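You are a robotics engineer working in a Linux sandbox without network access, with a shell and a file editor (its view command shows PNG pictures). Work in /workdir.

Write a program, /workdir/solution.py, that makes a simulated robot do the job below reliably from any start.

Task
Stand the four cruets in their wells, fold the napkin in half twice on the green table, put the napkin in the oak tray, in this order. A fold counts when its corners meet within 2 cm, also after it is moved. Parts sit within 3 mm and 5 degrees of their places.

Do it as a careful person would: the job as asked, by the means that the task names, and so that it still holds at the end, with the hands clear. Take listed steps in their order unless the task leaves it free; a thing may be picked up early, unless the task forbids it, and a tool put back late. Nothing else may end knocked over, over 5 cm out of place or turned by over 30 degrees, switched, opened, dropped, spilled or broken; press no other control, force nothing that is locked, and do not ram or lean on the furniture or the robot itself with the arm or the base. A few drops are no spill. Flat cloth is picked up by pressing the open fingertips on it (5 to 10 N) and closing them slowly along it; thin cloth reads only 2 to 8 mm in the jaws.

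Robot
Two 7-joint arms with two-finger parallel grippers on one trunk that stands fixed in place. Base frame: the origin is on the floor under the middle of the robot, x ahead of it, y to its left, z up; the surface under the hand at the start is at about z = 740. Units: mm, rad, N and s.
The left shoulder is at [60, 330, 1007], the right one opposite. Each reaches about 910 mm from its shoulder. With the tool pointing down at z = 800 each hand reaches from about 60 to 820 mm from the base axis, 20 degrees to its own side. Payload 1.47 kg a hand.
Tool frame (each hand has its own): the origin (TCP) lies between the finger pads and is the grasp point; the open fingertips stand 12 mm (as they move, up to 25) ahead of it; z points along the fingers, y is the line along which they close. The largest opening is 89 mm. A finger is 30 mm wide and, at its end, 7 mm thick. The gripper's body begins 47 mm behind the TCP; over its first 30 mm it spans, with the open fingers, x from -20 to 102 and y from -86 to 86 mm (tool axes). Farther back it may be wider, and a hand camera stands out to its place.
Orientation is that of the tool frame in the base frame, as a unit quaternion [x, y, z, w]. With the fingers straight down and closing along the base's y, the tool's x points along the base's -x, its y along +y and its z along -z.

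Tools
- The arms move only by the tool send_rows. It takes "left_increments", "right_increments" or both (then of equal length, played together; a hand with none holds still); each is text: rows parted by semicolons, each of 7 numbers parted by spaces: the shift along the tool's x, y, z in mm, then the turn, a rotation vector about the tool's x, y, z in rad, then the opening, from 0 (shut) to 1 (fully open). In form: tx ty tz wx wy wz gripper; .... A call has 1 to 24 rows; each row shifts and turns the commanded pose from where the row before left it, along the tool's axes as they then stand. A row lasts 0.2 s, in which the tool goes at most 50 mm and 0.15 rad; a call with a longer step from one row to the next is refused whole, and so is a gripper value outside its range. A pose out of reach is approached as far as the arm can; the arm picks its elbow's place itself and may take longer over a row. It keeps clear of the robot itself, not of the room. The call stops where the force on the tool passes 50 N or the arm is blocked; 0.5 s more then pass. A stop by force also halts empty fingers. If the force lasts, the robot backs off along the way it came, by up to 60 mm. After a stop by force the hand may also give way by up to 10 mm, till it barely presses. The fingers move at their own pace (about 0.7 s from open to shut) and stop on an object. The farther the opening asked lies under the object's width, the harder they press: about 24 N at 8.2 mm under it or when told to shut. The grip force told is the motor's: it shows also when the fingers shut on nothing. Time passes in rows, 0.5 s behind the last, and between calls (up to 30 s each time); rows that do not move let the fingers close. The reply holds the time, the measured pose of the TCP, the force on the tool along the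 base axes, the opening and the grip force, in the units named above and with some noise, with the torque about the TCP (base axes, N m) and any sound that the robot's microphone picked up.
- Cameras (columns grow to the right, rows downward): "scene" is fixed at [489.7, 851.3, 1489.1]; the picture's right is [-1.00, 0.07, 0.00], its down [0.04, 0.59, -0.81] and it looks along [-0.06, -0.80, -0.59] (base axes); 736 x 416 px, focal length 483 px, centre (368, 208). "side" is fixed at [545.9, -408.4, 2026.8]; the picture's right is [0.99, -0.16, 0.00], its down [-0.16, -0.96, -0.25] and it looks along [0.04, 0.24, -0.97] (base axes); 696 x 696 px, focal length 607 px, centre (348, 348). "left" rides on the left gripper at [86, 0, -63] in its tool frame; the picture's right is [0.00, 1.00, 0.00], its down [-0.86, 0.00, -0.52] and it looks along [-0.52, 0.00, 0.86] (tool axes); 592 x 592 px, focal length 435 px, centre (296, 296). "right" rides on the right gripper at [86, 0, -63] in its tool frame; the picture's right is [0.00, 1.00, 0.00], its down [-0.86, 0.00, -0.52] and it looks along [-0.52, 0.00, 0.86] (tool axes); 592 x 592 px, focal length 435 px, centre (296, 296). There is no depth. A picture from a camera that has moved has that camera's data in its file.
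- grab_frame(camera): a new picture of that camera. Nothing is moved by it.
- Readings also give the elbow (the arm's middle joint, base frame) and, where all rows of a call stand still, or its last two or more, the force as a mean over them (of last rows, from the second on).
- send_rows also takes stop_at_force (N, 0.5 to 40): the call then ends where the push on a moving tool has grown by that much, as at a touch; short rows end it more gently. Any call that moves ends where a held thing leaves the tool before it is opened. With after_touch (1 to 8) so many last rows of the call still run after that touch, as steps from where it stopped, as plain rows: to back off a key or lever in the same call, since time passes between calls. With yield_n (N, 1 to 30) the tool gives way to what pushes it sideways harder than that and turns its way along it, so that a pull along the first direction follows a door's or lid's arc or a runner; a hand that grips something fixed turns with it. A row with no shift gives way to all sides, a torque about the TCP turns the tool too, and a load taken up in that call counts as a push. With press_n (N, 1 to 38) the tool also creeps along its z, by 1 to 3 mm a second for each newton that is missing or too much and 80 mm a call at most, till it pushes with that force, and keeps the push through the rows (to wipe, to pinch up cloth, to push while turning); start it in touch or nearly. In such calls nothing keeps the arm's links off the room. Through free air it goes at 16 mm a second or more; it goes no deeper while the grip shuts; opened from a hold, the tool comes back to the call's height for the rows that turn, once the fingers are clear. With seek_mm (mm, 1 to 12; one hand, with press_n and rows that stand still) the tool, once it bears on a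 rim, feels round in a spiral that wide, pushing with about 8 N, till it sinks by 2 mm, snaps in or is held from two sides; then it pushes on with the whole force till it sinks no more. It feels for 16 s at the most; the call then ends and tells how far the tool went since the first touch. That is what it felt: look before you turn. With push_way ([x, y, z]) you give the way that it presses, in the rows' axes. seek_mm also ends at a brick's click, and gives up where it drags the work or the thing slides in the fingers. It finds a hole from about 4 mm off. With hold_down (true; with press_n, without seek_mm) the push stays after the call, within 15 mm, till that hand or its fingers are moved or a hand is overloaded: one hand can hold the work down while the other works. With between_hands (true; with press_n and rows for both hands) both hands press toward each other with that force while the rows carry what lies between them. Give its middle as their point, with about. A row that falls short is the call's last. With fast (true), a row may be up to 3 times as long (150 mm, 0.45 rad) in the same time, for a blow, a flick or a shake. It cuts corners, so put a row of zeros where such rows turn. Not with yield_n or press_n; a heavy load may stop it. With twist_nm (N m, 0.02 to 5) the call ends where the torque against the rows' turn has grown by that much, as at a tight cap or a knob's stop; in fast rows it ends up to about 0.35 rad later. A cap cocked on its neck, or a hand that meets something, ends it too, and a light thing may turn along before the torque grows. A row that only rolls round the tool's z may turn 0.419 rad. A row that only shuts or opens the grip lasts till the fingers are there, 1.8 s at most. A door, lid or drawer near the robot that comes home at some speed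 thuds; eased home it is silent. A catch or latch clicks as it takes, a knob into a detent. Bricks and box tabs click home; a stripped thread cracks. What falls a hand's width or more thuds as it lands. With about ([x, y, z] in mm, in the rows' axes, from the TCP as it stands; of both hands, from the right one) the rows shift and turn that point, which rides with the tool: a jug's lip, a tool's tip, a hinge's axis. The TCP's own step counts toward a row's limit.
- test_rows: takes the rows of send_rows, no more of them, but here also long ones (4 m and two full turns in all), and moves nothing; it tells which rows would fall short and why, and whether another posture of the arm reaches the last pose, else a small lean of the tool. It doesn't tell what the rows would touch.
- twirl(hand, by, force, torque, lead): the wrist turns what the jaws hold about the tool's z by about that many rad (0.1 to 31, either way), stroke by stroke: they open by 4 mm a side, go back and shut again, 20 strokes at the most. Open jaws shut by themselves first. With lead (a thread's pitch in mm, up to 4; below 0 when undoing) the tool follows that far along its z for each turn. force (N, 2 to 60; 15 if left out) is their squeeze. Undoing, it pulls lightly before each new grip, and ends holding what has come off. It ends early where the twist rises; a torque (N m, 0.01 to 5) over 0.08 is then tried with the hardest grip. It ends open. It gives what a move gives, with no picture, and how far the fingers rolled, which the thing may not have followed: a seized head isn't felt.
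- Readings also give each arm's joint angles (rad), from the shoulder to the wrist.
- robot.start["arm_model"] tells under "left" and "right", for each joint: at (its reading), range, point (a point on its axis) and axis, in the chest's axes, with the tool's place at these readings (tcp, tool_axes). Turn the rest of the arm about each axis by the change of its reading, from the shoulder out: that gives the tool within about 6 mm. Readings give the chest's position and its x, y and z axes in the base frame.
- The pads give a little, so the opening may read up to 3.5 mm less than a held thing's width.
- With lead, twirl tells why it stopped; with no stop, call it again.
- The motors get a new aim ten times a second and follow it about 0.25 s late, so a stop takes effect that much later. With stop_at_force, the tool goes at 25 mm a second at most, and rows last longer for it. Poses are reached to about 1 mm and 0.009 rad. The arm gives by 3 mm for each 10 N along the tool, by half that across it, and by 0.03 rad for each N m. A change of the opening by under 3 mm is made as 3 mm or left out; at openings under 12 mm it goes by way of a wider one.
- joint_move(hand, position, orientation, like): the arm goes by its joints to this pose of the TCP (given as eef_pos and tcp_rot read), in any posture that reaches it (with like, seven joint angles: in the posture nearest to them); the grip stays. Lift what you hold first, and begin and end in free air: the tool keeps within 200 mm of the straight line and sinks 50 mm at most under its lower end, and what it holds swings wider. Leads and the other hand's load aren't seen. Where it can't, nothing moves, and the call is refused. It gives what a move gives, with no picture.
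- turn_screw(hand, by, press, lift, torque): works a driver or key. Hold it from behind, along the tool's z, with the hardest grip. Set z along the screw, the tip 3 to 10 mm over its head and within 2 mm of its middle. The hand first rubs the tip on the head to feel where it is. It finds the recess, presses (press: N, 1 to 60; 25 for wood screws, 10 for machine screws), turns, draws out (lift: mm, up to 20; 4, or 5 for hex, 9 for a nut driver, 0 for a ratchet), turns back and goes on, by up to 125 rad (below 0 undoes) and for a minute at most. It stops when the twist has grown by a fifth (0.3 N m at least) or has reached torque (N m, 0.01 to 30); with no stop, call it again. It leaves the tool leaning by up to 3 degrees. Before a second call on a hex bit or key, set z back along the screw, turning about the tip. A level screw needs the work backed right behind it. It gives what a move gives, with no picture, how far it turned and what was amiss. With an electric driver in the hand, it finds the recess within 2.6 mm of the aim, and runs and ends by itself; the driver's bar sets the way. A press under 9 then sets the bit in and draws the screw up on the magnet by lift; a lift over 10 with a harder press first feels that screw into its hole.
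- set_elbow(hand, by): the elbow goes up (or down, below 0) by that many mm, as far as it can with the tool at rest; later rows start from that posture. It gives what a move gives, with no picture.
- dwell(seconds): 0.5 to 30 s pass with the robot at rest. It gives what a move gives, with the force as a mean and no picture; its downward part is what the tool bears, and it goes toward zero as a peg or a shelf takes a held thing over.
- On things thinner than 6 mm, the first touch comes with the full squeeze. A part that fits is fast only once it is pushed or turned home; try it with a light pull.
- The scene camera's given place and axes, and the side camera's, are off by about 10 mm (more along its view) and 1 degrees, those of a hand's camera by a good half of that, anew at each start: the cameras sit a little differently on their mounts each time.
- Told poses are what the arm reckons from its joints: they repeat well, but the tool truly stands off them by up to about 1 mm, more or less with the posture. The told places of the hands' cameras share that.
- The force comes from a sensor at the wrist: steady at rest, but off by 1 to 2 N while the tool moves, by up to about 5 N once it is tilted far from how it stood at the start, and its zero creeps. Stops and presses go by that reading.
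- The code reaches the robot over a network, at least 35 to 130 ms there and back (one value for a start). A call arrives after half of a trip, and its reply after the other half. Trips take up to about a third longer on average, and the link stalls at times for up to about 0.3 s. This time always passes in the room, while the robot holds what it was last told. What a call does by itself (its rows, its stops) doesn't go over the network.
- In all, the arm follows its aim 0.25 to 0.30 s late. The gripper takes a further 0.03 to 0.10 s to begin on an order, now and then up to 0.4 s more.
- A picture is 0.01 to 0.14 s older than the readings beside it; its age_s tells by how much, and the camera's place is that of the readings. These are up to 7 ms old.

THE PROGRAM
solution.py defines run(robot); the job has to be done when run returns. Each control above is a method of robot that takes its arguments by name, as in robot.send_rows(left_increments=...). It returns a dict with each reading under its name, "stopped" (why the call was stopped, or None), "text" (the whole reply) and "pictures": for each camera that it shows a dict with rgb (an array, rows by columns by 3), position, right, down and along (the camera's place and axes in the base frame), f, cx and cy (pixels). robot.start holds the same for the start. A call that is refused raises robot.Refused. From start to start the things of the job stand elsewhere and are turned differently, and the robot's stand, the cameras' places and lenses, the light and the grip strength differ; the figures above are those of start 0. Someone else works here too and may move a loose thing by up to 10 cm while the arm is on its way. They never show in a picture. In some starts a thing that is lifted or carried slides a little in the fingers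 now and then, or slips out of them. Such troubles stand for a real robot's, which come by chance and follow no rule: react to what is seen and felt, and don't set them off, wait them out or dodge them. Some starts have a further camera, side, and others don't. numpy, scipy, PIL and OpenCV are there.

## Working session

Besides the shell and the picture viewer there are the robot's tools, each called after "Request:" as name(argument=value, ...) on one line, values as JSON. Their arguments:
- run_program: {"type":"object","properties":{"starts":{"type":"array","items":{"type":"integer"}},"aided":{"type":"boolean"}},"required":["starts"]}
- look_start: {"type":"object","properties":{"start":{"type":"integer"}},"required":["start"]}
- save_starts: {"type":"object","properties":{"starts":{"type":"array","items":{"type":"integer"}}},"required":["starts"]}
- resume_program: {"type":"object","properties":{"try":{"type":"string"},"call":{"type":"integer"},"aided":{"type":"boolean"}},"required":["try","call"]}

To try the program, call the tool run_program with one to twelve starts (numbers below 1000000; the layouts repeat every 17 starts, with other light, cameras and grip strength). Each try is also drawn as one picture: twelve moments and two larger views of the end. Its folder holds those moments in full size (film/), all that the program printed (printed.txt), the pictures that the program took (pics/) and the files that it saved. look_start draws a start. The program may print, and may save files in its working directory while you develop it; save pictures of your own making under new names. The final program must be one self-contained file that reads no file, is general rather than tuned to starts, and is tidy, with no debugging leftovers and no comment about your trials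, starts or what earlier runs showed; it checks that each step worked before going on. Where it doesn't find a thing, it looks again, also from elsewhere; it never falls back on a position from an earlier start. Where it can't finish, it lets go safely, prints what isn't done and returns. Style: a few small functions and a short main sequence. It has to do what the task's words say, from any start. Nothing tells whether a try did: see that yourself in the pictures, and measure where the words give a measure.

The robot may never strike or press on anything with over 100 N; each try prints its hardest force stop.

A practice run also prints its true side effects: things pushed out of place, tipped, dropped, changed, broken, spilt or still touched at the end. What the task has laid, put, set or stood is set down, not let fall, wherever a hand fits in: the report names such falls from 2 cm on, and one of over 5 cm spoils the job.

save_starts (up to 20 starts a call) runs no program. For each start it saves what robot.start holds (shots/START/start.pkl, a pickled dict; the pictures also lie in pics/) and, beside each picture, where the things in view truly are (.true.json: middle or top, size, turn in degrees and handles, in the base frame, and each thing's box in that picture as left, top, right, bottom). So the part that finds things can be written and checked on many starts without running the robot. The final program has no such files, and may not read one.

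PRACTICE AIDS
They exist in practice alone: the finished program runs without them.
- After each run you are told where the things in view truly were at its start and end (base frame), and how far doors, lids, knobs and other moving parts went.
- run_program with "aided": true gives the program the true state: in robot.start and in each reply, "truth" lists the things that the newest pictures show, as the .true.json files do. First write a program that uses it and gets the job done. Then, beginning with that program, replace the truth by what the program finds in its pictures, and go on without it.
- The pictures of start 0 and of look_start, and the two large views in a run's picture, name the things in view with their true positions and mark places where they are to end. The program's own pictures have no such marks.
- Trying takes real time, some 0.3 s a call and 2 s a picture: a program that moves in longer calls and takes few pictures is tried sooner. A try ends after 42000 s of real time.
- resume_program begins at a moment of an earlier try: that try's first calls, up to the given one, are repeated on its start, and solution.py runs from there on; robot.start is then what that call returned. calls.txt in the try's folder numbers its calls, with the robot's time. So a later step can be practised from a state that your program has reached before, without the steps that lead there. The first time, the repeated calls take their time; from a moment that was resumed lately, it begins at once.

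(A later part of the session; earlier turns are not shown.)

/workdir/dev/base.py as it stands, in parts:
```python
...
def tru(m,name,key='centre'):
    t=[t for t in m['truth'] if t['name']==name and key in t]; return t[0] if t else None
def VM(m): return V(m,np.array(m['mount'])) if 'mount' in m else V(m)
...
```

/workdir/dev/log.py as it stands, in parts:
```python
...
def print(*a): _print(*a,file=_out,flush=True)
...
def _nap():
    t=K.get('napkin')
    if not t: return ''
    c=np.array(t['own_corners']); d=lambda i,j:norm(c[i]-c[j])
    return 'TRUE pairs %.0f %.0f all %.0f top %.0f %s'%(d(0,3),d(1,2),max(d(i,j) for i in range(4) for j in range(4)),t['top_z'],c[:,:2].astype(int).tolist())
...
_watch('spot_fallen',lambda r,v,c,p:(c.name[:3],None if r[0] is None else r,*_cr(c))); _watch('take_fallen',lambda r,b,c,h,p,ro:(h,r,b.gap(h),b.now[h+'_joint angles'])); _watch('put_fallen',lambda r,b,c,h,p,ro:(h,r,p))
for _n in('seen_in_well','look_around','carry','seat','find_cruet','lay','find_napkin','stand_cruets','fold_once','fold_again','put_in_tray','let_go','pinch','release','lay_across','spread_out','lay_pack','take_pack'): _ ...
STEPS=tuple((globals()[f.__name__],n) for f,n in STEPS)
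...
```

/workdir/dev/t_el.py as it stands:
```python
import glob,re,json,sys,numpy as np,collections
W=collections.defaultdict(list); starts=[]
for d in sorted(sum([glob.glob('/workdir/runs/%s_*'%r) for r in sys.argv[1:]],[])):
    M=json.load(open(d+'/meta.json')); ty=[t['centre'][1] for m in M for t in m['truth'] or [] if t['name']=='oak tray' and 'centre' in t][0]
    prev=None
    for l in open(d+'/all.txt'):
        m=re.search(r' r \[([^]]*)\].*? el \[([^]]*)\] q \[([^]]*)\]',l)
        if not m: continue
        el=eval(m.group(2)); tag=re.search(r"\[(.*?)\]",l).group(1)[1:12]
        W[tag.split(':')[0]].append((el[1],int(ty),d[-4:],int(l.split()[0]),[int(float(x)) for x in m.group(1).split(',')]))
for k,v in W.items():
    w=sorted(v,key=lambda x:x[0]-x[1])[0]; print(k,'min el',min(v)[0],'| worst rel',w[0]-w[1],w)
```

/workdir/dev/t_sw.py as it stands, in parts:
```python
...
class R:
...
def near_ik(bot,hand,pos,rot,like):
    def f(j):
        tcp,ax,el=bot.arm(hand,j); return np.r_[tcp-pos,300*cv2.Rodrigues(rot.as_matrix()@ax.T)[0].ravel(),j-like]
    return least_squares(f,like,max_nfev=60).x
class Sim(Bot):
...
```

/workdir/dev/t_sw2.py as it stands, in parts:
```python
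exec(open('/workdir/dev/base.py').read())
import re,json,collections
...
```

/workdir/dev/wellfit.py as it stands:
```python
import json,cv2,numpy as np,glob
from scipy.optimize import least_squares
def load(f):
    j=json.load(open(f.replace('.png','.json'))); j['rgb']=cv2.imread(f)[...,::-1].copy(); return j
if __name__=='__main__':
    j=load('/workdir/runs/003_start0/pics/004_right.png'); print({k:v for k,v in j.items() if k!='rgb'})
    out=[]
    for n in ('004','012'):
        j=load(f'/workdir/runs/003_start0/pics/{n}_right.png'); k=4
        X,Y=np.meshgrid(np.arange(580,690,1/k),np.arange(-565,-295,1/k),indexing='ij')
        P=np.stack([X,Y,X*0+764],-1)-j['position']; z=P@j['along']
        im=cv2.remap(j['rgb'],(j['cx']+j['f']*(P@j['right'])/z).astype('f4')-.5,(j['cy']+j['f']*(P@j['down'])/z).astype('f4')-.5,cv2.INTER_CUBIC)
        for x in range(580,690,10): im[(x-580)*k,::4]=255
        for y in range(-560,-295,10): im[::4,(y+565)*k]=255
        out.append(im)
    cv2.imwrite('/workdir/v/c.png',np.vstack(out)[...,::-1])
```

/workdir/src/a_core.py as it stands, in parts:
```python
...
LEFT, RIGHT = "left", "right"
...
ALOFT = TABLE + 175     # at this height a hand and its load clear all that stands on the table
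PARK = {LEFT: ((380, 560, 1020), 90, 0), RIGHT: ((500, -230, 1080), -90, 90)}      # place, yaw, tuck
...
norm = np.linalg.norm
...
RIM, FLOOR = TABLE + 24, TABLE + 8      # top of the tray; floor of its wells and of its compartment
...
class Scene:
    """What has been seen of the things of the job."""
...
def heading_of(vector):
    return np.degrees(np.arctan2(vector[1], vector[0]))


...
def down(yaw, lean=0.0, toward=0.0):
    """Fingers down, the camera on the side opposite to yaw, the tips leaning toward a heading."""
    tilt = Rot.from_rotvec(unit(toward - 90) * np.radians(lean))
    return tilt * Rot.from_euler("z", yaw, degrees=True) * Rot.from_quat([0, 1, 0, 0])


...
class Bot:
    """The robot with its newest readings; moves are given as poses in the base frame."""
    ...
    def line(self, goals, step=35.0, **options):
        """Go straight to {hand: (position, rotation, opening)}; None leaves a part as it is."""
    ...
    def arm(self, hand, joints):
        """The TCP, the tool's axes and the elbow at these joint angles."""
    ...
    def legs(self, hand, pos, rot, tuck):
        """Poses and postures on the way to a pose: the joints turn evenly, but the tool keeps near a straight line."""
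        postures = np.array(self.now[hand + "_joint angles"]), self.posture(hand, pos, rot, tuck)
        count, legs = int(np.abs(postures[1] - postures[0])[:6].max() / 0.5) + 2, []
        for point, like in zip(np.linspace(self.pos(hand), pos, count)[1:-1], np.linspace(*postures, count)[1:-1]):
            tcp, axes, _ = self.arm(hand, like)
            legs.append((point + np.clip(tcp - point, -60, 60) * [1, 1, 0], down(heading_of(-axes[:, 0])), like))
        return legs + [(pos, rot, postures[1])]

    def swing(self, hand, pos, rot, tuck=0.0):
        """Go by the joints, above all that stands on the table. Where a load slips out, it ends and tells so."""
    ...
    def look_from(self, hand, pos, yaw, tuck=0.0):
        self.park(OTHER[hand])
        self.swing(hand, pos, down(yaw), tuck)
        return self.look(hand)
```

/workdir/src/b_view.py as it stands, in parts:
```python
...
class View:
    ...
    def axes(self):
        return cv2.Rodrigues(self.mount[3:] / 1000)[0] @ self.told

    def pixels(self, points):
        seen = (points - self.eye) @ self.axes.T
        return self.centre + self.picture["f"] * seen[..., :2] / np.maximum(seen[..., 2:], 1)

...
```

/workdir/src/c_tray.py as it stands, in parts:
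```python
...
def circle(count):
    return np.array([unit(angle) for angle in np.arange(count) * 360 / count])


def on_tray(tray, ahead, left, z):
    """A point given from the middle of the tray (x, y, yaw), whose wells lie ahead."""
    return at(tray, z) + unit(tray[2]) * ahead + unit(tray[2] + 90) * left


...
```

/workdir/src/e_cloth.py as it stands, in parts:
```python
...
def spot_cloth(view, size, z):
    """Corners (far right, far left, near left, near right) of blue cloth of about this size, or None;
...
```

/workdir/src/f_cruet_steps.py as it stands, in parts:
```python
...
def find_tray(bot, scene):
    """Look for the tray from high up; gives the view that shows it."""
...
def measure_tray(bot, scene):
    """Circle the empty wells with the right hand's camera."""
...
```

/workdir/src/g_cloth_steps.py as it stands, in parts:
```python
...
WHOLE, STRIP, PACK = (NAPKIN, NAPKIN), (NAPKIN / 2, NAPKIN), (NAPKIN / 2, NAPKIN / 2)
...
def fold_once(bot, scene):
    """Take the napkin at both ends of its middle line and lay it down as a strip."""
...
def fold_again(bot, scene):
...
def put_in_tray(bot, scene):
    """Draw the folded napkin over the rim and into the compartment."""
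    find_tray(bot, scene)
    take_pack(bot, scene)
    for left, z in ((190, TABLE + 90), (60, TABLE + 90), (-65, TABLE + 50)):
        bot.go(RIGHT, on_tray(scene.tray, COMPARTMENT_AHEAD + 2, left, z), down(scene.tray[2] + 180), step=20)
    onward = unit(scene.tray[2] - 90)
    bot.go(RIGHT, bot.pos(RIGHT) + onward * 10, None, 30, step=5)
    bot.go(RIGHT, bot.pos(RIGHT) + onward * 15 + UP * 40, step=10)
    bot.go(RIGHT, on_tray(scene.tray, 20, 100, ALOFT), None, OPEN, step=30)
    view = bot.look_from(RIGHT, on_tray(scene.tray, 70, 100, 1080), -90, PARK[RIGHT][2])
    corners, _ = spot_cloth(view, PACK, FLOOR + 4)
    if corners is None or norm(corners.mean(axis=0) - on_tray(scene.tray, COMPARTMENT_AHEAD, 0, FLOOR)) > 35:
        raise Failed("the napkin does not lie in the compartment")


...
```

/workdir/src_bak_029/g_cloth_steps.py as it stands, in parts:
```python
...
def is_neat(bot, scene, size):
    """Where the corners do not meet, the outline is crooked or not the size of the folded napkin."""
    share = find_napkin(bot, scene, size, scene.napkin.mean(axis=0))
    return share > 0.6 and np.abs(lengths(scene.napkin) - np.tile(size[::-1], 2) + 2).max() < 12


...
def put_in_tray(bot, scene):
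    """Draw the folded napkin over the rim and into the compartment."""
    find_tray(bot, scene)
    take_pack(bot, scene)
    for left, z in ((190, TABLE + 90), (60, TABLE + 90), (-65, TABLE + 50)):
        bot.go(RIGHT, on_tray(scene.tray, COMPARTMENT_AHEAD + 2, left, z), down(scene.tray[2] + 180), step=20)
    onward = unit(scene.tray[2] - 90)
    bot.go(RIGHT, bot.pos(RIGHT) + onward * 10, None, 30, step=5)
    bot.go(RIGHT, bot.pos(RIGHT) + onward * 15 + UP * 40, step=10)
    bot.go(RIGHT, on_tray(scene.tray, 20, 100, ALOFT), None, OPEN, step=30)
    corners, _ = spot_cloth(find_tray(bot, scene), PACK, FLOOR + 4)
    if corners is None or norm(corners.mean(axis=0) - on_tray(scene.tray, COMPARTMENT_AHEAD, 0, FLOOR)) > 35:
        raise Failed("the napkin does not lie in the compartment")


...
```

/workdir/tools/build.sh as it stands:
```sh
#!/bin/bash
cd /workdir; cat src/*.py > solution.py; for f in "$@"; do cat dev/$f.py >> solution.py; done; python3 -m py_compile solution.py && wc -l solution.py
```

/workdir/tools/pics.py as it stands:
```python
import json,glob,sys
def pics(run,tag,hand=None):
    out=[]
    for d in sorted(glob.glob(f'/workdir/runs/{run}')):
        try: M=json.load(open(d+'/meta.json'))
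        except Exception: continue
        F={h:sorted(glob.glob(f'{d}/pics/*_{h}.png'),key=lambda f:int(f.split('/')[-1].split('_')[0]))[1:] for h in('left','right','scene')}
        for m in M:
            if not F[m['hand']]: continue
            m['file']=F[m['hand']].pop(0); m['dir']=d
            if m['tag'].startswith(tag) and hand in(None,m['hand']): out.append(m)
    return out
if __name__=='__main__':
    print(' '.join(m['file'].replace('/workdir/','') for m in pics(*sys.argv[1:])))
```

```bash
cd /workdir; f(){ sed -E 's/ F \[[^]]*\] gap [0-9.]+ [0-9.]+//g; s/ l \[.*\] r \[/ r [/' | cut -c1-170; }; for s in 3426 3443 3436 3419; do echo $s; head -8 runs/031_start$s/all.txt | grep " r " | f; done; echo 3433; sed -n '/^30 /,/^39 /p' runs/031_start3433/all.txt | grep " r " | f; grep "# 37" runs/031_start3433/log.txt; python3 dev/t_el.py 031 | cut -c1-150
```

```text
3426
4 5.7 ['find_tray'] joint_move r [459.1, -189.1, 1018.4] el [107, -431, 1283] q [1.6, -0.4, -1.1, 2.1, -0.4, 1.3, -1.9]
5 7.0 ['find_tray'] joint_move r [484.0, -222.7, 1049.1] el [95, -400, 1294] q [1.4, -0.3, -1.0, 2.0, -0.3, 1.4, -1.6]
6 8.9 ['find_tray'] joint_move r [500.0, -230.1, 1080.3] el [76, -229, 1287] q [1.9, 0.4, -1.9, 1.8, 0.4, 1.5, -1.6]
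8 10.6 ['measure_tray'] joint_move r [549.8, -256.2, 1004.9] el [126, -214, 1274] q [1.5, 0.4, -1.5, 1.8, 0.4, 1.3, -1.8]
9 11.9 ['measure_tray'] joint_move r [586.0, -309.8, 929.3] el [180, -208, 1251] q [1.1, 0.5, -1.2, 1.8, 0.5, 1.2, -1.9]
3443
6 7.6 ['find_tray'] joint_move r [416.9, -123.5, 1064.6] el [67, -370, 1301] q [1.1, -0.3, -0.5, 2.0, -0.1, 1.4, -2.1]
7 8.9 ['find_tray'] joint_move r [450.0, -160.9, 1068.7] el [99, -400, 1293] q [1.5, -0.3, -0.9, 1.9, -0.3, 1.4, -1.7]
8 10.0 ['find_tray'] joint_move r [480.9, -201.0, 1075.1] el [94, -378, 1299] q [1.4, -0.2, -0.9, 1.9, -0.2, 1.4, -1.5]
3436
2 7.6 ['find_tray'] joint_move r [422.3, -81.6, 1076.9] el [77, -332, 1304] q [0.9, -0.1, -0.3, 1.9, -0.0, 1.4, -2.2]
3 8.8 ['find_tray'] joint_move r [449.5, -119.0, 1077.5] el [88, -344, 1303] q [1.2, -0.2, -0.6, 1.9, -0.1, 1.4, -1.9]
4 9.8 ['find_tray'] joint_move r [473.4, -159.1, 1078.6] el [95, -355, 1302] q [1.3, -0.2, -0.9, 1.8, -0.1, 1.4, -1.7]
5 10.9 ['find_tray'] joint_move r [491.6, -197.4, 1079.2] el [102, -370, 1299] q [1.5, -0.2, -1.1, 1.8, -0.2, 1.4, -1.4]
6 12.7 ['find_tray'] joint_move r [499.8, -229.6, 1080.2] el [75, -226, 1286] q [1.9, 0.4, -1.9, 1.8, 0.4, 1.5, -1.6]
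8 14.2 ['measure_tray'] joint_move r [533.8, -250.5, 930.5] el [121, -203, 1269] q [1.5, 0.4, -1.5, 2.0, 0.5, 1.1, -1.8]
9 15.0 ['measure_tray'] send_rows r [533.5, -249.5, 929.4] el [122, -202, 1268] q [1.5, 0.4, -1.5, 2.0, 0.5, 1.1, -1.8]
3419
3 8.4 ['find_tray'] joint_move r [476.2, -90.0, 1003.9] el [109, -301, 1299] q [0.4, 0.0, 0.1, 1.9, -0.0, 1.2, -2.3]
4 10.0 ['find_tray'] joint_move r [490.4, -133.6, 1023.3] el [104, -314, 1301] q [1.0, -0.0, -0.6, 1.9, -0.0, 1.3, -2.0]
5 11.3 ['find_tray'] joint_move r [500.1, -172.7, 1041.2] el [106, -337, 1300] q [1.5, -0.1, -1.1, 1.9, -0.1, 1.3, -1.8]
6 13.2 ['find_tray'] joint_move r [504.8, -204.8, 1061.0] el [80, -250, 1292] q [2.0, 0.3, -1.9, 1.8, 0.3, 1.4, -1.8]
7 14.2 ['find_tray'] joint_move r [499.9, -230.5, 1080.0] el [76, -235, 1288] q [1.9, 0.3, -1.9, 1.8, 0.3, 1.5, -1.6]
9 15.7 ['measure_tray'] joint_move r [525.5, -250.0, 929.7] el [115, -204, 1271] q [1.6, 0.4, -1.5, 2.1, 0.5, 1.1, -1.8]
3433
32 43.7 ['pinch'] send_rows r [598.3, -67.5, 805.0] el [205, -141, 1186] q [1.1, 0.8, -0.8, 1.6, 0.7, 1.0, -1.6]
33 44.9 ['pinch'] send_rows r [597.9, -68.6, 766.9] el [213, -135, 1171] q [1.0, 0.8, -0.7, 1.6, 0.7, 0.9, -1.6]
34 46.1 ['pinch'] send_rows r [598.4, -67.6, 764.1] el [215, -135, 1169] q [1.0, 0.9, -0.7, 1.6, 0.7, 0.9, -1.6]
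35 64.9 ['pinch'] send_rows r [599.6, -67.9, 765.6] el [216, -136, 1170] q [1.0, 0.9, -0.7, 1.6, 0.7, 0.9, -1.6]
36 66.7 ['lay'] send_rows r [597.4, -68.4, 936.5] el [185, -172, 1225] q [1.1, 0.6, -0.9, 1.5, 0.5, 1.3, -1.5]
37 69.2 ['lay'] send_rows r [369.2, -129.8, 941.1] el [88, -433, 1284] q [1.5, -0.5, -0.8, 2.4, -0.4, 1.1, -0.7]
38 70.9 ['lay'] send_rows r [361.5, -129.7, 934.8] el [78, -425, 1288] q [1.4, -0.4, -0.7, 2.5, -0.4, 1.1, -0.7]
39 72.3 ['release'] send_rows r [361.6, -129.7, 937.8] el [78, -426, 1287] q [1.4, -0.4, -0.7, 2.4, -0.4, 1.1, -0.7]
  # 37 69.2 ['lay'] ['the right forearm leant on something, up to 57 N', 'stopped in row 9 (right hand): the arm was blocked (forearm on something outside); the commanded pose is now t'] ST=stopped in row 9 (right hand): the arm was blocked (forearm 
find_tray' min el -431 | worst rel -101 (-431, -330, '3426', 4, [459, -189, 1018])
measure_tra min el -215 | worst rel 76 (-204, -280, '3419', 9, [525, -250, 929])
find_napkin min el -399 | worst rel -69 (-399, -330, '3426', 111, [537, -120, 997])
lay_across' min el -388 | worst rel -58 (-388, -330, '3426', 119, [404, -92, 1016])
pinch' min el -256 | worst rel 74 (-256, -330, '3438', 55, [453, 7, 806])
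lay' min el -433 | worst rel -103 (-433, -330, '3433', 37, [369, -129, 941])
release' min el -426 | worst rel -96 (-426, -330, '3433', 39, [361, -129, 937])
squeeze' min el -163 | worst rel 143 (-137, -280, '3419', 78, [560, -78, 766])
lay_pack' min el -273 | worst rel 57 (-273, -330, '3438', 52, [447, 13, 997])
```

Request:
save_starts(starts=[3426,3436,3443,3419])

```text
shots/3426: start.pkl, pics/000_scene.true.json, pics/000_right.true.json, pics/000_left.true.json, pics/000_side.true.json
shots/3436: start.pkl, pics/000_scene.true.json, pics/000_right.true.json, pics/000_left.true.json, pics/000_side.true.json
shots/3443: start.pkl, pics/000_scene.true.json, pics/000_right.true.json, pics/000_left.true.json, pics/000_side.true.json
shots/3419: start.pkl, pics/000_scene.true.json, pics/000_right.true.json, pics/000_left.true.json, pics/000_side.true.json
```

```bash
cd /workdir; cat > dev/t_sw3.py <<'EOF'
exec(open('/workdir/dev/t_sw.py').read().split('if len(sys.argv)')[0])
for s in (3426,3436,3443,3419):
    st=pickle.load(open(f'/workdir/shots/{s}/start.pkl','rb')); b=Sim(R(st)); print(s,st['right_eef_pos'],st['right_joint angles'],st['right_elbow'])
    for p,r,like in b.legs(RIGHT,np.array(PARK[RIGHT][0],float),down(-90),90):
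        tcp,ax,el=b.arm(RIGHT,like); j=near_ik(b,RIGHT,p,r,like); print('  ',p.round(),'like',like,'fk',tcp.round(),'tilt %.0f'%np.degrees(np.arccos(-ax[2,2])),'near',j,b.arm(RIGHT,j)[2].round())
EOF
python3 dev/t_sw3.py; for s in 3300 3304 3308; do grep -m5 "'lay'\|'pinch'" runs/025_start$s/all.txt >/dev/null; grep "'lay'\|'pinch'" runs/025_start$s/all.txt | sed -n 4,7p | sed -E 's/ F \[[^]]*\] gap [0-9.]+ [0-9.]+//g; s/ l \[.*\] r \[/ r [/' | cut -c1-150; done
```

```text
3426 [437.5, -150.6, 987.7] [1.457, -0.319, -0.918, 2.171, -0.274, 1.183, -2.471] [95.2, -396.0, 1295.1]
   [ 459. -191. 1018.] like [ 1.62 -0.09 -1.26  2.05 -0.07  1.28 -2.19] fk [ 459. -191.  966.] tilt 9 near [ 1.45 -0.36 -0.97  2.08 -0.31  1.28 -1.98] [  94. -411. 1291.]
   [ 484. -223. 1049.] like [ 1.78  0.13 -1.6   1.93  0.13  1.38 -1.91] fk [ 484. -223.  996.] tilt 9 near [ 2.07  0.4  -2.03  1.95  0.37  1.39 -2.1 ] [  57. -225. 1286.]
   [ 500. -230. 1080.] like [ 1.94  0.36 -1.93  1.81  0.34  1.47 -1.63] fk [ 500. -230. 1080.] tilt nan near [ 1.94  0.36 -1.93  1.81  0.34  1.47 -1.63] [  75. -232. 1288.]
3436 [389.1, -48.5, 1075.6] [0.63, -0.157, 0.072, 1.899, 0.01, 1.398, -2.443] [62.9, -323.7, 1305.0]
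   [ 422.  -81. 1076.] like [ 0.89 -0.05 -0.33  1.88  0.08  1.41 -2.28] fk [ 422.  -81. 1037.] tilt 8 near [ 0.91 -0.14 -0.28  1.87 -0.04  1.4  -2.19] [  77. -332. 1304.]
   [ 450. -119. 1077.] like [ 1.15  0.05 -0.73  1.86  0.14  1.43 -2.12] fk [ 450. -119. 1005.] tilt 12 near [ 1.17 -0.15 -0.62  1.86 -0.09  1.41 -1.92] [  87. -343. 1303.]
   [ 473. -159. 1078.] like [ 1.41  0.15 -1.13  1.84  0.21  1.44 -1.95] fk [ 473. -159.  996.] tilt 12 near [ 1.38 -0.18 -0.89  1.84 -0.14  1.42 -1.65] [  96. -358. 1301.]
   [ 492. -198. 1079.] like [ 1.67  0.26 -1.53  1.83  0.27  1.46 -1.79] fk [ 492. -198. 1020.] tilt 8 near [ 1.95  0.41 -1.91  1.8   0.39  1.49 -1.88] [  68. -218. 1283.]
   [ 500. -230. 1080.] like [ 1.93  0.36 -1.93  1.81  0.34  1.47 -1.63] fk [ 500. -230. 1080.] tilt nan near [ 1.93  0.36 -1.93  1.81  0.34  1.47 -1.63] [  75. -232. 1288.]
3443 [379.8, -95.2, 1059.0] [0.841, -0.284, -0.18, 2.066, -0.052, 1.358, -2.463] [45.0, -361.1, 1303.0]
   [ 416. -124. 1064.] like [ 1.11 -0.12 -0.62  2.    0.05  1.39 -2.25] fk [ 416. -124. 1012.] tilt 11 near [ 1.11 -0.27 -0.51  2.   -0.13  1.38 -2.1 ] [  68. -371. 1302.]
   [ 450. -161. 1070.] like [ 1.39  0.04 -1.06  1.94  0.14  1.41 -2.04] fk [ 450. -161.  986.] tilt 14 near [ 1.31 -0.28 -0.79  1.94 -0.2   1.4  -1.74] [  84. -382. 1299.]
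   [ 481. -201. 1075.] like [ 1.66  0.2  -1.49  1.87  0.24  1.44 -1.84] fk [ 481. -201. 1005.] tilt 11 near [ 2.01  0.45 -1.99  1.86  0.41  1.48 -1.97] [  57. -211. 1280.]
   [ 500. -230. 1080.] like [ 1.94  0.36 -1.93  1.81  0.34  1.47 -1.63] fk [ 500. -230. 1080.] tilt nan near [ 1.94  0.36 -1.93  1.81  0.34  1.47 -1.63] [  75. -232. 1288.]
3419 [460.6, -45.6, 984.8] [0.449, 0.061, 0.173, 1.918, -0.01, 1.164, -2.515] [118.8, -292.1, 1296.1]
   [ 477.  -90. 1004.] like [ 0.75  0.12 -0.25  1.9   0.06  1.23 -2.34] fk [477. -90. 962.] tilt 6 near [ 0.76  0.02 -0.24  1.92  0.    1.21 -2.29] [ 109. -300. 1299.]
   [ 490. -134. 1023.] like [ 1.04  0.18 -0.67  1.87  0.13  1.29 -2.16] fk [ 490. -134.  955.] tilt 9 near [ 1.07 -0.02 -0.63  1.9  -0.02  1.26 -2.04] [ 104. -314. 1301.]
   [ 500. -173. 1042.] like [ 1.34  0.24 -1.09  1.85  0.2   1.35 -1.98] fk [ 500. -173.  971.] tilt 9 near [ 1.35 -0.08 -0.98  1.87 -0.07  1.31 -1.77] [ 104. -333. 1301.]
   [ 505. -205. 1061.] like [ 1.64  0.3  -1.51  1.83  0.27  1.41 -1.8 ] fk [ 505. -205. 1014.] tilt 6 near [ 1.88  0.37 -1.83  1.82  0.36  1.43 -1.88] [  79. -224. 1285.]
   [ 500. -230. 1080.] like [ 1.94  0.36 -1.93  1.81  0.34  1.47 -1.63] fk [ 500. -230. 1080.] tilt nan near [ 1.94  0.36 -1.93  1.81  0.34  1.47 -1.63] [  75. -232. 1288.]
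230 321.2 ['pinch'] send_rows r [466.2, -58.5, 765.8] el [194, -242, 1258] q [0.6, 0.4, 0.0, 2.2, -0.0, 0.6, -1.1]
232 324.9 ['lay'] send_rows r [464.7, -59.7, 938.7] el [125, -288, 1294] q [0.5, 0.1, 0.0, 2.0, -0.0, 1.0, -1.1]
233 326.7 ['lay'] send_rows r [335.0, -95.6, 939.2] el [17, -352, 1300] q [0.6, -0.3, 0.1, 2.5, 0.0, 1.0, -0.9]
234 330.1 ['lay'] send_rows r [581.7, -94.6, 773.6] el [307, -235, 1141] q [0.4, 0.9, -0.0, 1.2, 0.2, 1.4, -1.3]
280 358.3 ['pinch'] send_rows r [422.8, -86.2, 766.3] el [161, -252, 1276] q [0.7, 0.3, -0.1, 2.4, 0.0, 0.5, -1.1]
281 360.2 ['lay'] send_rows r [422.2, -88.4, 938.1] el [85, -316, 1303] q [0.7, -0.1, -0.1, 2.2, -0.0, 1.0, -1.1]
282 361.6 ['lay'] send_rows r [334.7, -134.6, 940.9] el [3, -376, 1295] q [0.7, -0.4, -0.0, 2.5, -0.0, 1.0, -0.9]
283 364.8 ['lay'] send_rows r [581.9, -135.5, 772.3] el [301, -236, 1153] q [0.4, 0.9, -0.1, 1.3, 0.2, 1.4, -1.4]
195 285.5 ['pinch'] send_rows r [440.6, -213.5, 765.5] el [157, -296, 1286] q [0.4, 0.2, -0.1, 2.5, 0.0, 0.4, -1.5]
196 287.3 ['lay'] send_rows r [439.7, -214.4, 937.7] el [51, -335, 1304] q [0.3, -0.2, -0.0, 2.4, -0.0, 1.0, -1.5]
197 289.1 ['lay'] send_rows r [335.1, -134.7, 942.0] el [-11, -353, 1295] q [0.4, -0.4, 0.2, 2.5, 0.1, 1.0, -1.0]
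198 292.5 ['lay'] send_rows r [581.7, -134.1, 772.7] el [308, -260, 1154] q [0.3, 0.9, 0.1, 1.3, 0.1, 1.4, -1.3]/workdir/dev/t_sw3.py:5: RuntimeWarning: invalid value encountered in arccos
  tcp,ax,el=b.arm(RIGHT,like); j=near_ik(b,RIGHT,p,r,like); print('  ',p.round(),'like',like,'fk',tcp.round(),'tilt %.0f'%np.degrees(np.arccos(-ax[2,2])),'near',j,b.arm(RIGHT,j)[2].round())
```

```bash
cd /workdir; cat > dev/t_gap.py <<'EOF'
import glob,re,sys
for kind in ('strip','pack'):
  out=[]
  for d in sorted(sum([glob.glob('/workdir/runs/%s_*'%r) for r in sys.argv[1:]],[])):
    try: A={int(l.split()[0]):l for l in open(d+'/all.txt')}; L=open(d+'/log.txt').read().split('\n')
    except Exception: continue
    for i,l in enumerate(L):
        m=re.match(r"(\d+) t\d+ squeeze (.*)",l)
        if not m: continue
        g=dict((h,float(x)) for h,x in re.findall(r"\('([lr])', ([0-9.]+)",l))
        if len(g)<2 or (list(g)[0]=='r')!=(kind=='strip'): continue
        n=int(m.group(1))
        while n in A and 'squeeze' in A[n]: n-=1
        pre=re.findall(r"gap ([0-9.]+) ",A.get(n,''))
        nx=[x for x in L[i+1:] if 'spot_cloth' in x][:1]
        t=re.search(r"TRUE pairs (\d+) (\d+) all (\d+)",nx[0]) if nx else None
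        if not t: continue
        res=max(int(t.group(1)),int(t.group(2))) if kind=='strip' else int(t.group(3))
        if res<200: out.append((res,'/'.join(pre)+'>%.1f/%.1f'%(g['l'],g['r'])))
  print(kind,len(out),' '.join('%d:%s'%o for o in sorted(out)))
EOF
ls runs | cut -c1-3 | uniq | tr '\n' ' '; python3 dev/t_gap.py 01[4-9] 02[0-5] | cut -c1-2600; sed -n '/^4[0-9] /,/^6[0-9] /p' runs/031_start3438/all.txt | sed -E 's/ el \[[^]]*\] q \[[^]]*\]//g' | cut -c1-190 | sed -n 1,22p; grep spot_cloth runs/031_start3438/log.txt | cut -c1-250
```

```text
002 003 004 005 006 007 008 009 010 011 012 013 014 015 016 017 018 019 020 021 022 023 024 025 026 027 028 029 030 031 strip 68 1:2.0/2.0>2.0/2.0 2:1.9/1.9>1.9/1.9 2:1.9/1.9>1.9/1.9 2:1.9/1.9>1.9/1.9 2:2.0/2.0>2.0/2.0 2:2.0/2.0>2.0/2.0 2:2.0/2.0>2.0/2.0 2:2.0/2.0>2.0/2.0 2:2.0/2.0>2.0/2.0 2:2.0/2.0>2.0/2.0 2:2.0/2.0>2.0/2.0 2:2.0/2.0>2.0/2.0 2:2.0/2.0>2.0/2.0 2:2.1/2.1>2.1/2.1 2:2.1/2.1>2.1/2.1 2:2.3/2.3>2.1/2.1 2:2.8/2.4>2.1/2.1 3:1.9/1.9>1.9/1.9 3:1.9/1.9>1.9/1.9 3:1.9/1.9>1.9/1.9 3:1.9/1.9>1.9/1.9 3:1.9/1.9>1.9/1.9 3:2.0/2.0>2.0/2.0 3:2.0/2.0>2.0/2.0 3:2.0/2.0>2.0/2.0 3:2.0/2.0>2.0/2.0 3:2.0/2.0>2.0/2.0 3:2.0/2.0>2.0/2.0 3:2.0/2.0>2.0/2.0 3:2.0/2.0>2.0/2.0 3:2.0/2.0>2.0/2.0 3:2.0/2.0>2.0/2.0 3:2.0/2.0>2.0/2.0 3:2.0/3.2>2.0/2.0 3:2.0/4.0>2.0/2.0 3:2.1/2.1>2.1/2.1 3:2.2/2.2>1.9/1.9 3:2.3/2.0>2.0/2.0 3:2.3/2.0>2.0/2.0 3:2.4/2.0>2.0/2.0 3:7.2/6.4>2.0/2.0 4:2.0/2.0>2.0/2.0 4:2.0/2.0>2.0/2.0 4:2.0/2.0>2.0/2.0 4:2.1/2.1>2.1/2.1 4:2.2/2.2>2.2/2.2 4:2.3/0.0>2.0/0.0 4:2.3/2.3>2.1/2.1 6:1.7/0.0>1.7/0.0 7:0.0/0.0>0.0/0.0 7:1.5/0.0>1.5/0.0 7:3.5/0.0>2.0/0.0 7:3.9/0.0>1.5/0.0 7:8.4/0.0>1.5/0.0 9:0.0/0.0>0.0/0.0 9:0.0/0.0>0.0/0.0 9:1.6/0.0>1.6/0.0 9:3.1/0.0>2.0/0.0 11:2.0/0.0>2.0/0.0 11:2.7/0.0>2.0/0.0 12:4.4/0.0>2.0/0.0 14:0.0/0.0>0.0/0.0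 14:4.0/1.5>4.0/1.5 14:5.7/0.0>2.1/0.0 18:3.7/0.0>2.0/0.0 22:3.6/1.2>1.5/0.0 30:1.7/1.7>1.7/1.7 72:5.4/2.0>2.0/2.0
pack 31 7:7.6/3.9>2.8/3.9 9:2.8/7.6>2.8/3.6 9:6.7/8.4>3.1/3.6 9:8.3/7.1>2.7/3.2 10:2.7/5.1>2.7/5.1 10:3.2/7.6>3.2/3.6 10:3.3/7.0>3.3/3.7 10:6.3/7.7>3.1/4.5 10:8.1/8.4>3.1/3.9 11:2.9/5.1>2.9/5.1 11:6.0/3.5>3.5/3.5 11:6.5/4.4>3.2/4.4 11:6.7/7.6>3.6/4.0 11:6.9/7.6>3.2/3.6 11:7.2/6.4>3.2/3.5 11:8.0/8.0>3.2/3.6 11:8.4/8.4>3.2/4.1 11:8.5/8.5>3.3/3.3 12:5.5/4.3>2.7/4.3 12:6.3/4.4>3.3/4.4 13:3.3/8.4>3.3/4.0 13:6.1/7.1>3.7/3.7 13:6.8/3.6>2.9/3.6 13:6.8/8.4>3.2/3.6 14:6.3/7.2>3.6/3.6 14:8.1/4.1>3.2/4.1 14:8.2/4.0>2.6/4.0 15:2.8/8.1>2.8/4.0 16:2.8/5.2>2.8/5.2 17:6.9/3.6>2.8/3.6 18:6.0/3.6>3.6/3.6
40 68.3 ['release'] send_rows l [601.8, 155.3, 775.7] F [-0.1, -0.4, 0.1] gap 24.1 0.0 r [601.2, -135.1, 774.6] F [0.0, 0.4, -0.2] gap 24.1 0.0
41 69.6 ['release'] send_rows l [636.6, 155.3, 836.0] F [-0.3, 0.1, 0.0] gap 24.1 0.0 r [636.5, -135.8, 834.9] F [0.0, 0.4, 0.1] gap 24.1 0.0
42 71.8 ['release'] send_rows l [636.9, 154.9, 914.2] F [-0.2, -0.4, 0.1] gap 88.8 0.1 r [636.3, -135.8, 914.7] F [0.1, 0.0, 0.0] gap 88.8 0.1
43 73.1 ['find_napkin'] joint_move l [558.1, 413.5, 966.2] F [0.1, -0.3, 0.4] gap 88.8 0.1
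44 74.6 ['find_napkin'] joint_move l [379.5, 560.0, 1019.9] F [0.0, -0.3, 0.3] gap 88.8 0.1
45 76.6 ['find_napkin'] joint_move r [523.0, -34.8, 1016.4] F [0.1, 0.3, -0.1] gap 88.8 0.0
46 78.0 ['find_napkin'] joint_move r [395.5, 9.5, 1120.4] F [-0.4, 0.4, 0.1] gap 88.8 0.1
48 79.7 ['lay_pack'] joint_move l [452.8, 498.8, 997.7] F [-0.3, -0.2, 0.3] gap 88.8 0.0
49 81.9 ['lay_pack'] joint_move l [515.9, 403.3, 975.9] F [0.0, -0.3, 0.1] gap 88.8 0.0
50 84.5 ['lay_pack'] joint_move l [569.5, 288.3, 954.1] F [-0.1, 0.0, 0.1] gap 88.8 0.0
51 86.4 ['lay_pack'] joint_move l [621.5, 206.2, 931.9] F [0.2, -0.2, 0.4] gap 88.8 0.0
52 88.3 ['lay_pack'] joint_move r [447.7, 13.7, 997.5] F [0.2, 0.3, 0.1] gap 88.8 0.1
53 89.4 ['lay_pack'] joint_move r [457.8, 6.8, 874.9] F [0.1, -0.2, 0.1] gap 88.8 0.0
54 92.2 ['lay_pack'] send_rows l [591.3, 7.3, 873.0] F [0.1, -0.2, 0.4] gap 88.8 0.0
55 93.4 ['pinch'] send_rows l [591.1, 6.0, 804.1] F [-0.3, 0.1, 0.5] gap 48.1 0.1 r [453.0, 7.4, 806.1] F [0.1, 0.3, 0.3] gap 48.8 0.2
56 95.1 ['pinch'] send_rows l [591.5, 5.3, 768.6] F [-0.1, -0.4, 0.2] gap 48.1 0.0 r [453.0, 5.7, 769.7] F [-0.3, 0.2, 0.3] gap 48.8 0.2
57 96.8 ['pinch'] send_rows l [592.6, 3.9, 764.4] F [-2.1, 1.6, 14.7] gap 49.2 3.0 r [457.8, 8.6, 766.7] F [-1.3, -0.9, 14.9] gap 49.6 2.8
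58 104.8 ['pinch'] send_rows l [593.6, 4.3, 766.5] F [-0.2, 1.9, 16.1] gap 8.1 3.3 r [458.6, 9.0, 769.0] F [0.1, 0.1, 15.1] gap 5.9 22.4
59 112.8 ['squeeze'] send_rows l [593.9, 4.2, 766.5] F [0.1, 0.1, 2.1] gap 4.4 8.2
60 115.0 ['squeeze'] send_rows l [594.3, 3.9, 766.5] F [-0.7, 0.2, 2.6] gap 3.0 28.0
27 t34 spot_cloth [[768, -119], [693, 206], [365, 123], [436, -193]] [334. 338. 324. 341.] 0.86 TRUE pairs 339 335 all 475 top 752 [[766, -120], [689, 205], [362, 130], [435, -193]]
47 t78 spot_cloth [[609, -162], [609, 177], [442, 175], [441, -164]] [339. 167. 339. 168.] 0.99 TRUE pairs 3 3 all 339 top 745 [[457, -164], [458, 173], [457, 175], [456, -162]]
75 t141 spot_cloth [[614, -50], [613, 120], [432, 120], [451, -50]] [170. 181. 171. 163.] 0.80 TRUE pairs 30 26 all 34 top 758 [[427, 112], [434, 117], [460, 119], [454, 108]]
```

```bash
cd /workdir; python3 - <<'EOF'
exec(open('/workdir/dev/base.py').read())
import json
ims=[]
for m in pics('031_start3438','fold','right'):
    v=VM(m); t=tru(m,'napkin'); im=cv2.imread(m['file'])
    print(m['call'],m['pos'],m['mount'] and np.round(m['mount'],1),json.load(open(m['file'].replace('.png','.json'))).get('age_s'),t['centre'],t['own_corners'])
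    for p in v.pixels(np.array(t['own_corners'])): cv2.circle(im,tuple(int(x) for x in p),4,(0,0,255),1)
    ims.append(im)
cv2.imwrite('v/m1.png',np.hstack(ims))
EOF
grep -E "measure_tray|find_tray" runs/031_start3438/log.txt
```

```text
27 [448.7, 28.2, 1119.6] [-5.6 -6.9  3.3  4.4 11.9  0.1] 0.04 [563.0, 6.0, 741.0] [[766.0, -120.0, 741.0], [689.0, 205.0, 741.0], [362.0, 130.0, 741.0], [435.0, -193.0, 741.0]]
47 [395.5, 9.5, 1120.4] [-5.6 -6.9  3.3  4.4 11.9  0.1] 0.034 [521.0, 6.0, 741.0] [[457.0, -164.0, 741.0], [458.0, 173.0, 741.0], [457.0, 175.0, 743.0], [456.0, -162.0, 743.0]]
75 [395.9, 36.5, 1120.1] [-5.6 -6.9  3.3  4.4 11.9  0.1] 0.039 [523.0, 36.0, 743.0] [[427.0, 112.0, 753.0], [434.0, 117.0, 747.0], [460.0, 119.0, 746.0], [454.0, 108.0, 741.0]]
7 t8 find_tray [ 576.8 -335.6    0.6] [16.8 -5.6  0.6]
22 t27 measure_tray [ 560.5 -331.     0.2] [ 0.5 -1.   0.2] [-5.6 -6.9  3.3  4.4 11.9  0.1]
```

View /workdir/v/m1.png

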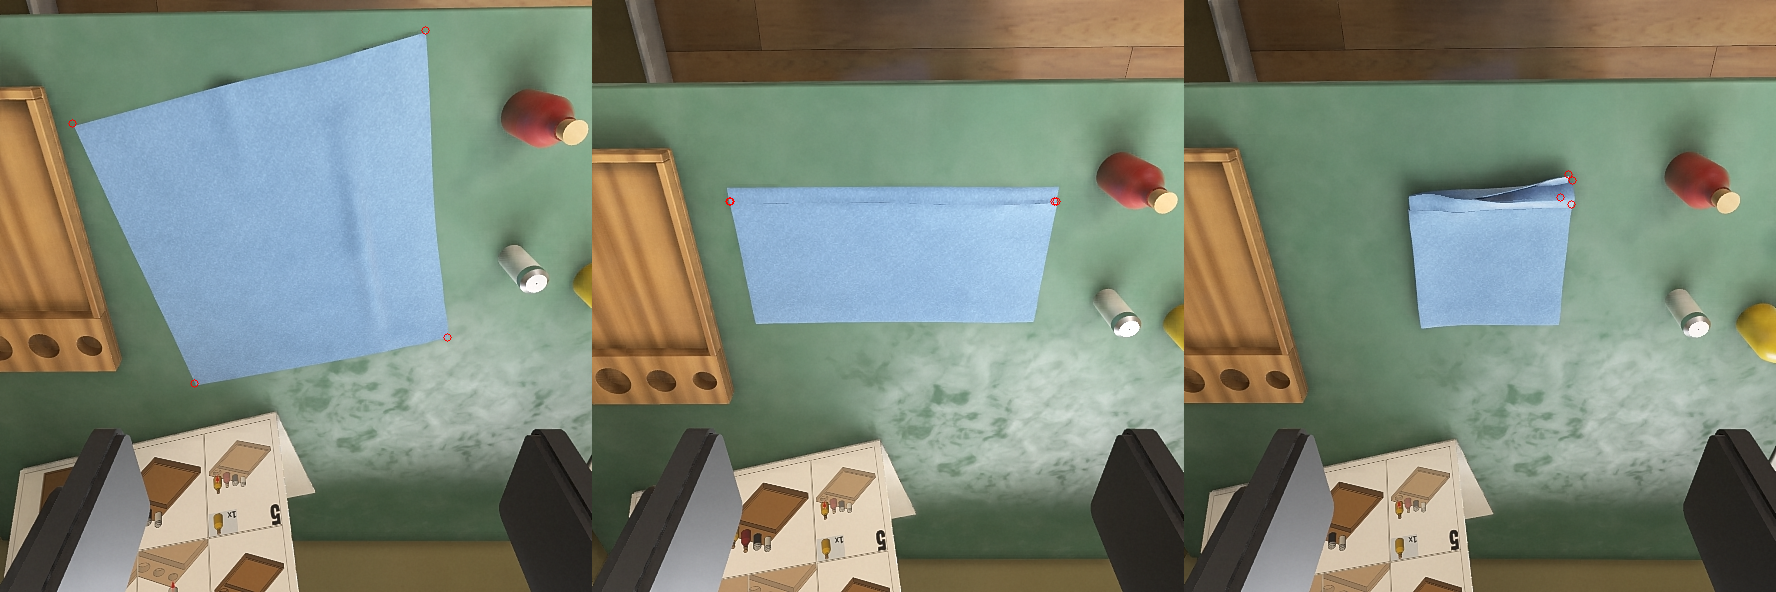

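```bash
cd /workdir; cp src/g_cloth_steps.py dev/old_spread.txt; cp src_bak_029/g_cloth_steps.py src/; sed -i "s/'lay_across','spread_out',/'lay_strip',/" dev/log.py; python3 - <<'EOF'
p='src/g_cloth_steps.py'; s=open(p).read()
def rep(a,b):
    global s
    assert a in s,a; s=s.replace(a,b)
rep('return share > 0.6 and','return share > 0.8 and')
rep('''    corners, _ = spot_cloth(find_tray(bot, scene), PACK, FLOOR + 4)
''','''    view = bot.look_from(RIGHT, on_tray(scene.tray, 70, 100, 1080), -90, PARK[RIGHT][2])
    corners, _ = spot_cloth(view, PACK, FLOOR + 4)
''')
open(p,'w').write(s)
p='src/a_core.py'; s=open(p).read()
rep('''        """Poses and postures on the way to a pose: the joints turn evenly, but the tool keeps near a straight line."""''',
'''        """Poses and postures on the way to a pose: the joints turn evenly, unless the tool would dip or stray."""''')
rep('''            legs.append((point + np.clip(tcp - point, -60, 60) * [1, 1, 0], down(heading_of(-axes[:, 0])), like))
''','''            safe = tcp[2] > ALOFT + 20 and norm((tcp - point)[:2]) < 110
            legs.append((tcp, Rot.from_matrix(axes), like) if safe else (point, down(heading_of(-axes[:, 0])), like))
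''')
open(p,'w').write(s)
EOF
cat > dev/t_sw4.py <<'EOF'
exec(open('/workdir/dev/t_sw.py').read().split('if len(sys.argv)')[0])
import json
out=[]
for f in sorted(glob.glob('/workdir/shots/*/start.pkl')):
    st=pickle.load(open(f,'rb'))
    T=[t for g in glob.glob(os.path.dirname(f)+'/pics/*.true.json') for t in (lambda j: j if isinstance(j,list) else j.get('things',[]))(json.load(open(g))) if t['name']=='oak tray']
    ty=(T[0].get('centre') or T[0]['top'])[1]; b=Sim(R(st)); b.el=[];b.dev=[];b.tcp=[];b.n=0; b.swing(RIGHT,PARK[RIGHT][0],down(-90),90)
    out.append('%s:%d>%d z%d'%(f.split('/')[-2],st['right_elbow'][1]-ty,min(e[1] for e in b.el)-ty,min(t[2] for t in b.tcp)))
print(' '.join(out))
EOF
python3 dev/t_sw4.py; python3 dev/t_sw.py | cut -c1-200
```

```text
0:-7>-6 z1006 1:-15>-15 z997 10:5>5 z998 11:-15>-14 z969 12:-65>-64 z1003 13:-12>-11 z975 14:20>19 z976 15:-67>-66 z1004 16:19>19 z969 2:-5>-5 z955 3:-33>-33 z969 3419:-12>-11 z954 3426:-66>-65 z965 3436:-43>-43 z995 3443:-31>-30 z985 4:-14>-13 z993 5:-45>-45 z977 6:-19>-19 z988 7:23>23 z996 8:6>5 z967 9:-31>-32 z969
0 -430 park -6/7/3 | look 186/1/2 | nap 103/9/3 | strip 103/6/2 | nap 131/30/1 | pack 131/3/2 | nap 102/1/4 | look 156/8/3 | take 186/8/2
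1 -480 park -15/9/3 | look 232/1/2 | nap 113/8/4 | strip 113/7/2 | nap 181/30/1 | pack 181/3/2 | nap 153/1/4 | look 206/5/4 | take 232/9/2
10 -480 park 5/9/3 | look 243/6/1 | nap 84/7/5 | strip 84/8/2 | nap 181/30/1 | pack 181/3/2 | nap 152/1/4 | look 206/4/5 | take 243/10/2
11 -330 park -14/4/4 | look 97/2/2 | nap 54/6/3 | strip 52/5/2 | nap 30/30/1 | pack 30/3/2 | nap 2/1/4 | look 56/7/3 | take 106/19/1
12 -380 park -64/8/3 | look 147/3/3 | nap 99/5/3 | strip 96/21/1 | nap 90/29/1 | pack 90/3/2 | nap 68/2/3 | look 115/6/3 | take 148/6/2
13 -380 park -11/6/3 | look 145/0/1 | nap 26/5/5 | strip 26/7/2 | nap 81/30/1 | pack 81/3/2 | nap 52/1/4 | look 106/3/5 | take 145/7/2
14 -330 park 19/3/5 | look 97/2/2 | nap 54/6/3 | strip 52/5/2 | nap 31/30/1 | pack 31/3/2 | nap 2/1/4 | look 56/7/3 | take 106/19/1
15 -380 park -66/8/3 | look 145/0/1 | nap 26/5/5 | strip 26/7/2 | nap 81/30/1 | pack 81/3/2 | nap 52/1/4 | look 106/3/5 | take 145/7/2
16 -330 park 19/3/5 | look 97/3/3 | nap 77/5/3 | strip 63/5/2 | nap 40/29/1 | pack 40/3/2 | nap 18/2/3 | look 65/5/3 | take 112/5/2
2 -280 park -5/3/5 | look 47/0/1 | nap -3/5/4 | strip -8/6/2 | nap 6/29/1 | pack 6/3/2 | nap -21/2/3 | look 36/4/4 | take 47/7/2
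3 -380 park -33/6/3 | look 146/1/2 | nap 76/8/3 | strip 76/6/2 | nap 81/30/1 | pack 81/3/2 | nap 52/1/4 | look 106/7/3 | take 146/24/1
9 -330 park -65/6/3 | look 97/0/1 | nap 32/5/4 | strip 32/6/2 | nap 31/30/1 | pack 31/3/2 | nap 2/1/4 | look 56/4/4 | take 100/19/1
4 -330 park -13/4/4 | look 97/3/3 | nap 77/5/3 | strip 63/5/2 | nap 40/29/1 | pack 40/3/2 | nap 18/2/3 | look 65/5/3 | take 112/5/2
5 -380 park -45/7/3 | look 145/0/1 | nap 26/5/5 | strip 26/7/2 | nap 81/30/1 | pack 81/3/2 | nap 52/1/4 | look 106/3/5 | take 145/7/2
6 -330 park -19/8/3 | look 95/0/1 | nap 9/4/5 | strip 9/6/2 | nap 31/30/1 | pack 31/3/2 | nap 2/1/4 | look 56/3/5 | take 95/6/2
7 -430 park 23/6/4 | look 184/3/3 | nap 126/5/3 | strip 126/21/1 | nap 140/29/1 | pack 140/3/2 | nap 118/2/3 | look 165/6/3 | take 184/8/2
8 -330 park 5/4/4 | look 95/0/1 | nap 9/4/5 | strip 9/6/2 | nap 31/30/1 | pack 31/3/2 | nap 2/1/4 | look 56/3/5 | take 95/6/2
```

```bash
cd /workdir; cat > dev/e20.py <<'EOF'


def _run(robot):
    bot,scene=Bot(robot),Scene(); measure_tray(bot,scene)
    real=globals()['pinch']; n=[0]
    def fake(b,sp,o,f,r,l):
        n[0]+=1
        return real(b,sp,o,f,r,{LEFT:99,RIGHT:99} if n[0]==1 else l)
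    globals()['pinch']=fake
    fold_once(bot,scene); fold_again(bot,scene)
EOF
tools/build.sh log e20
```

```text
1225 solution.py
```

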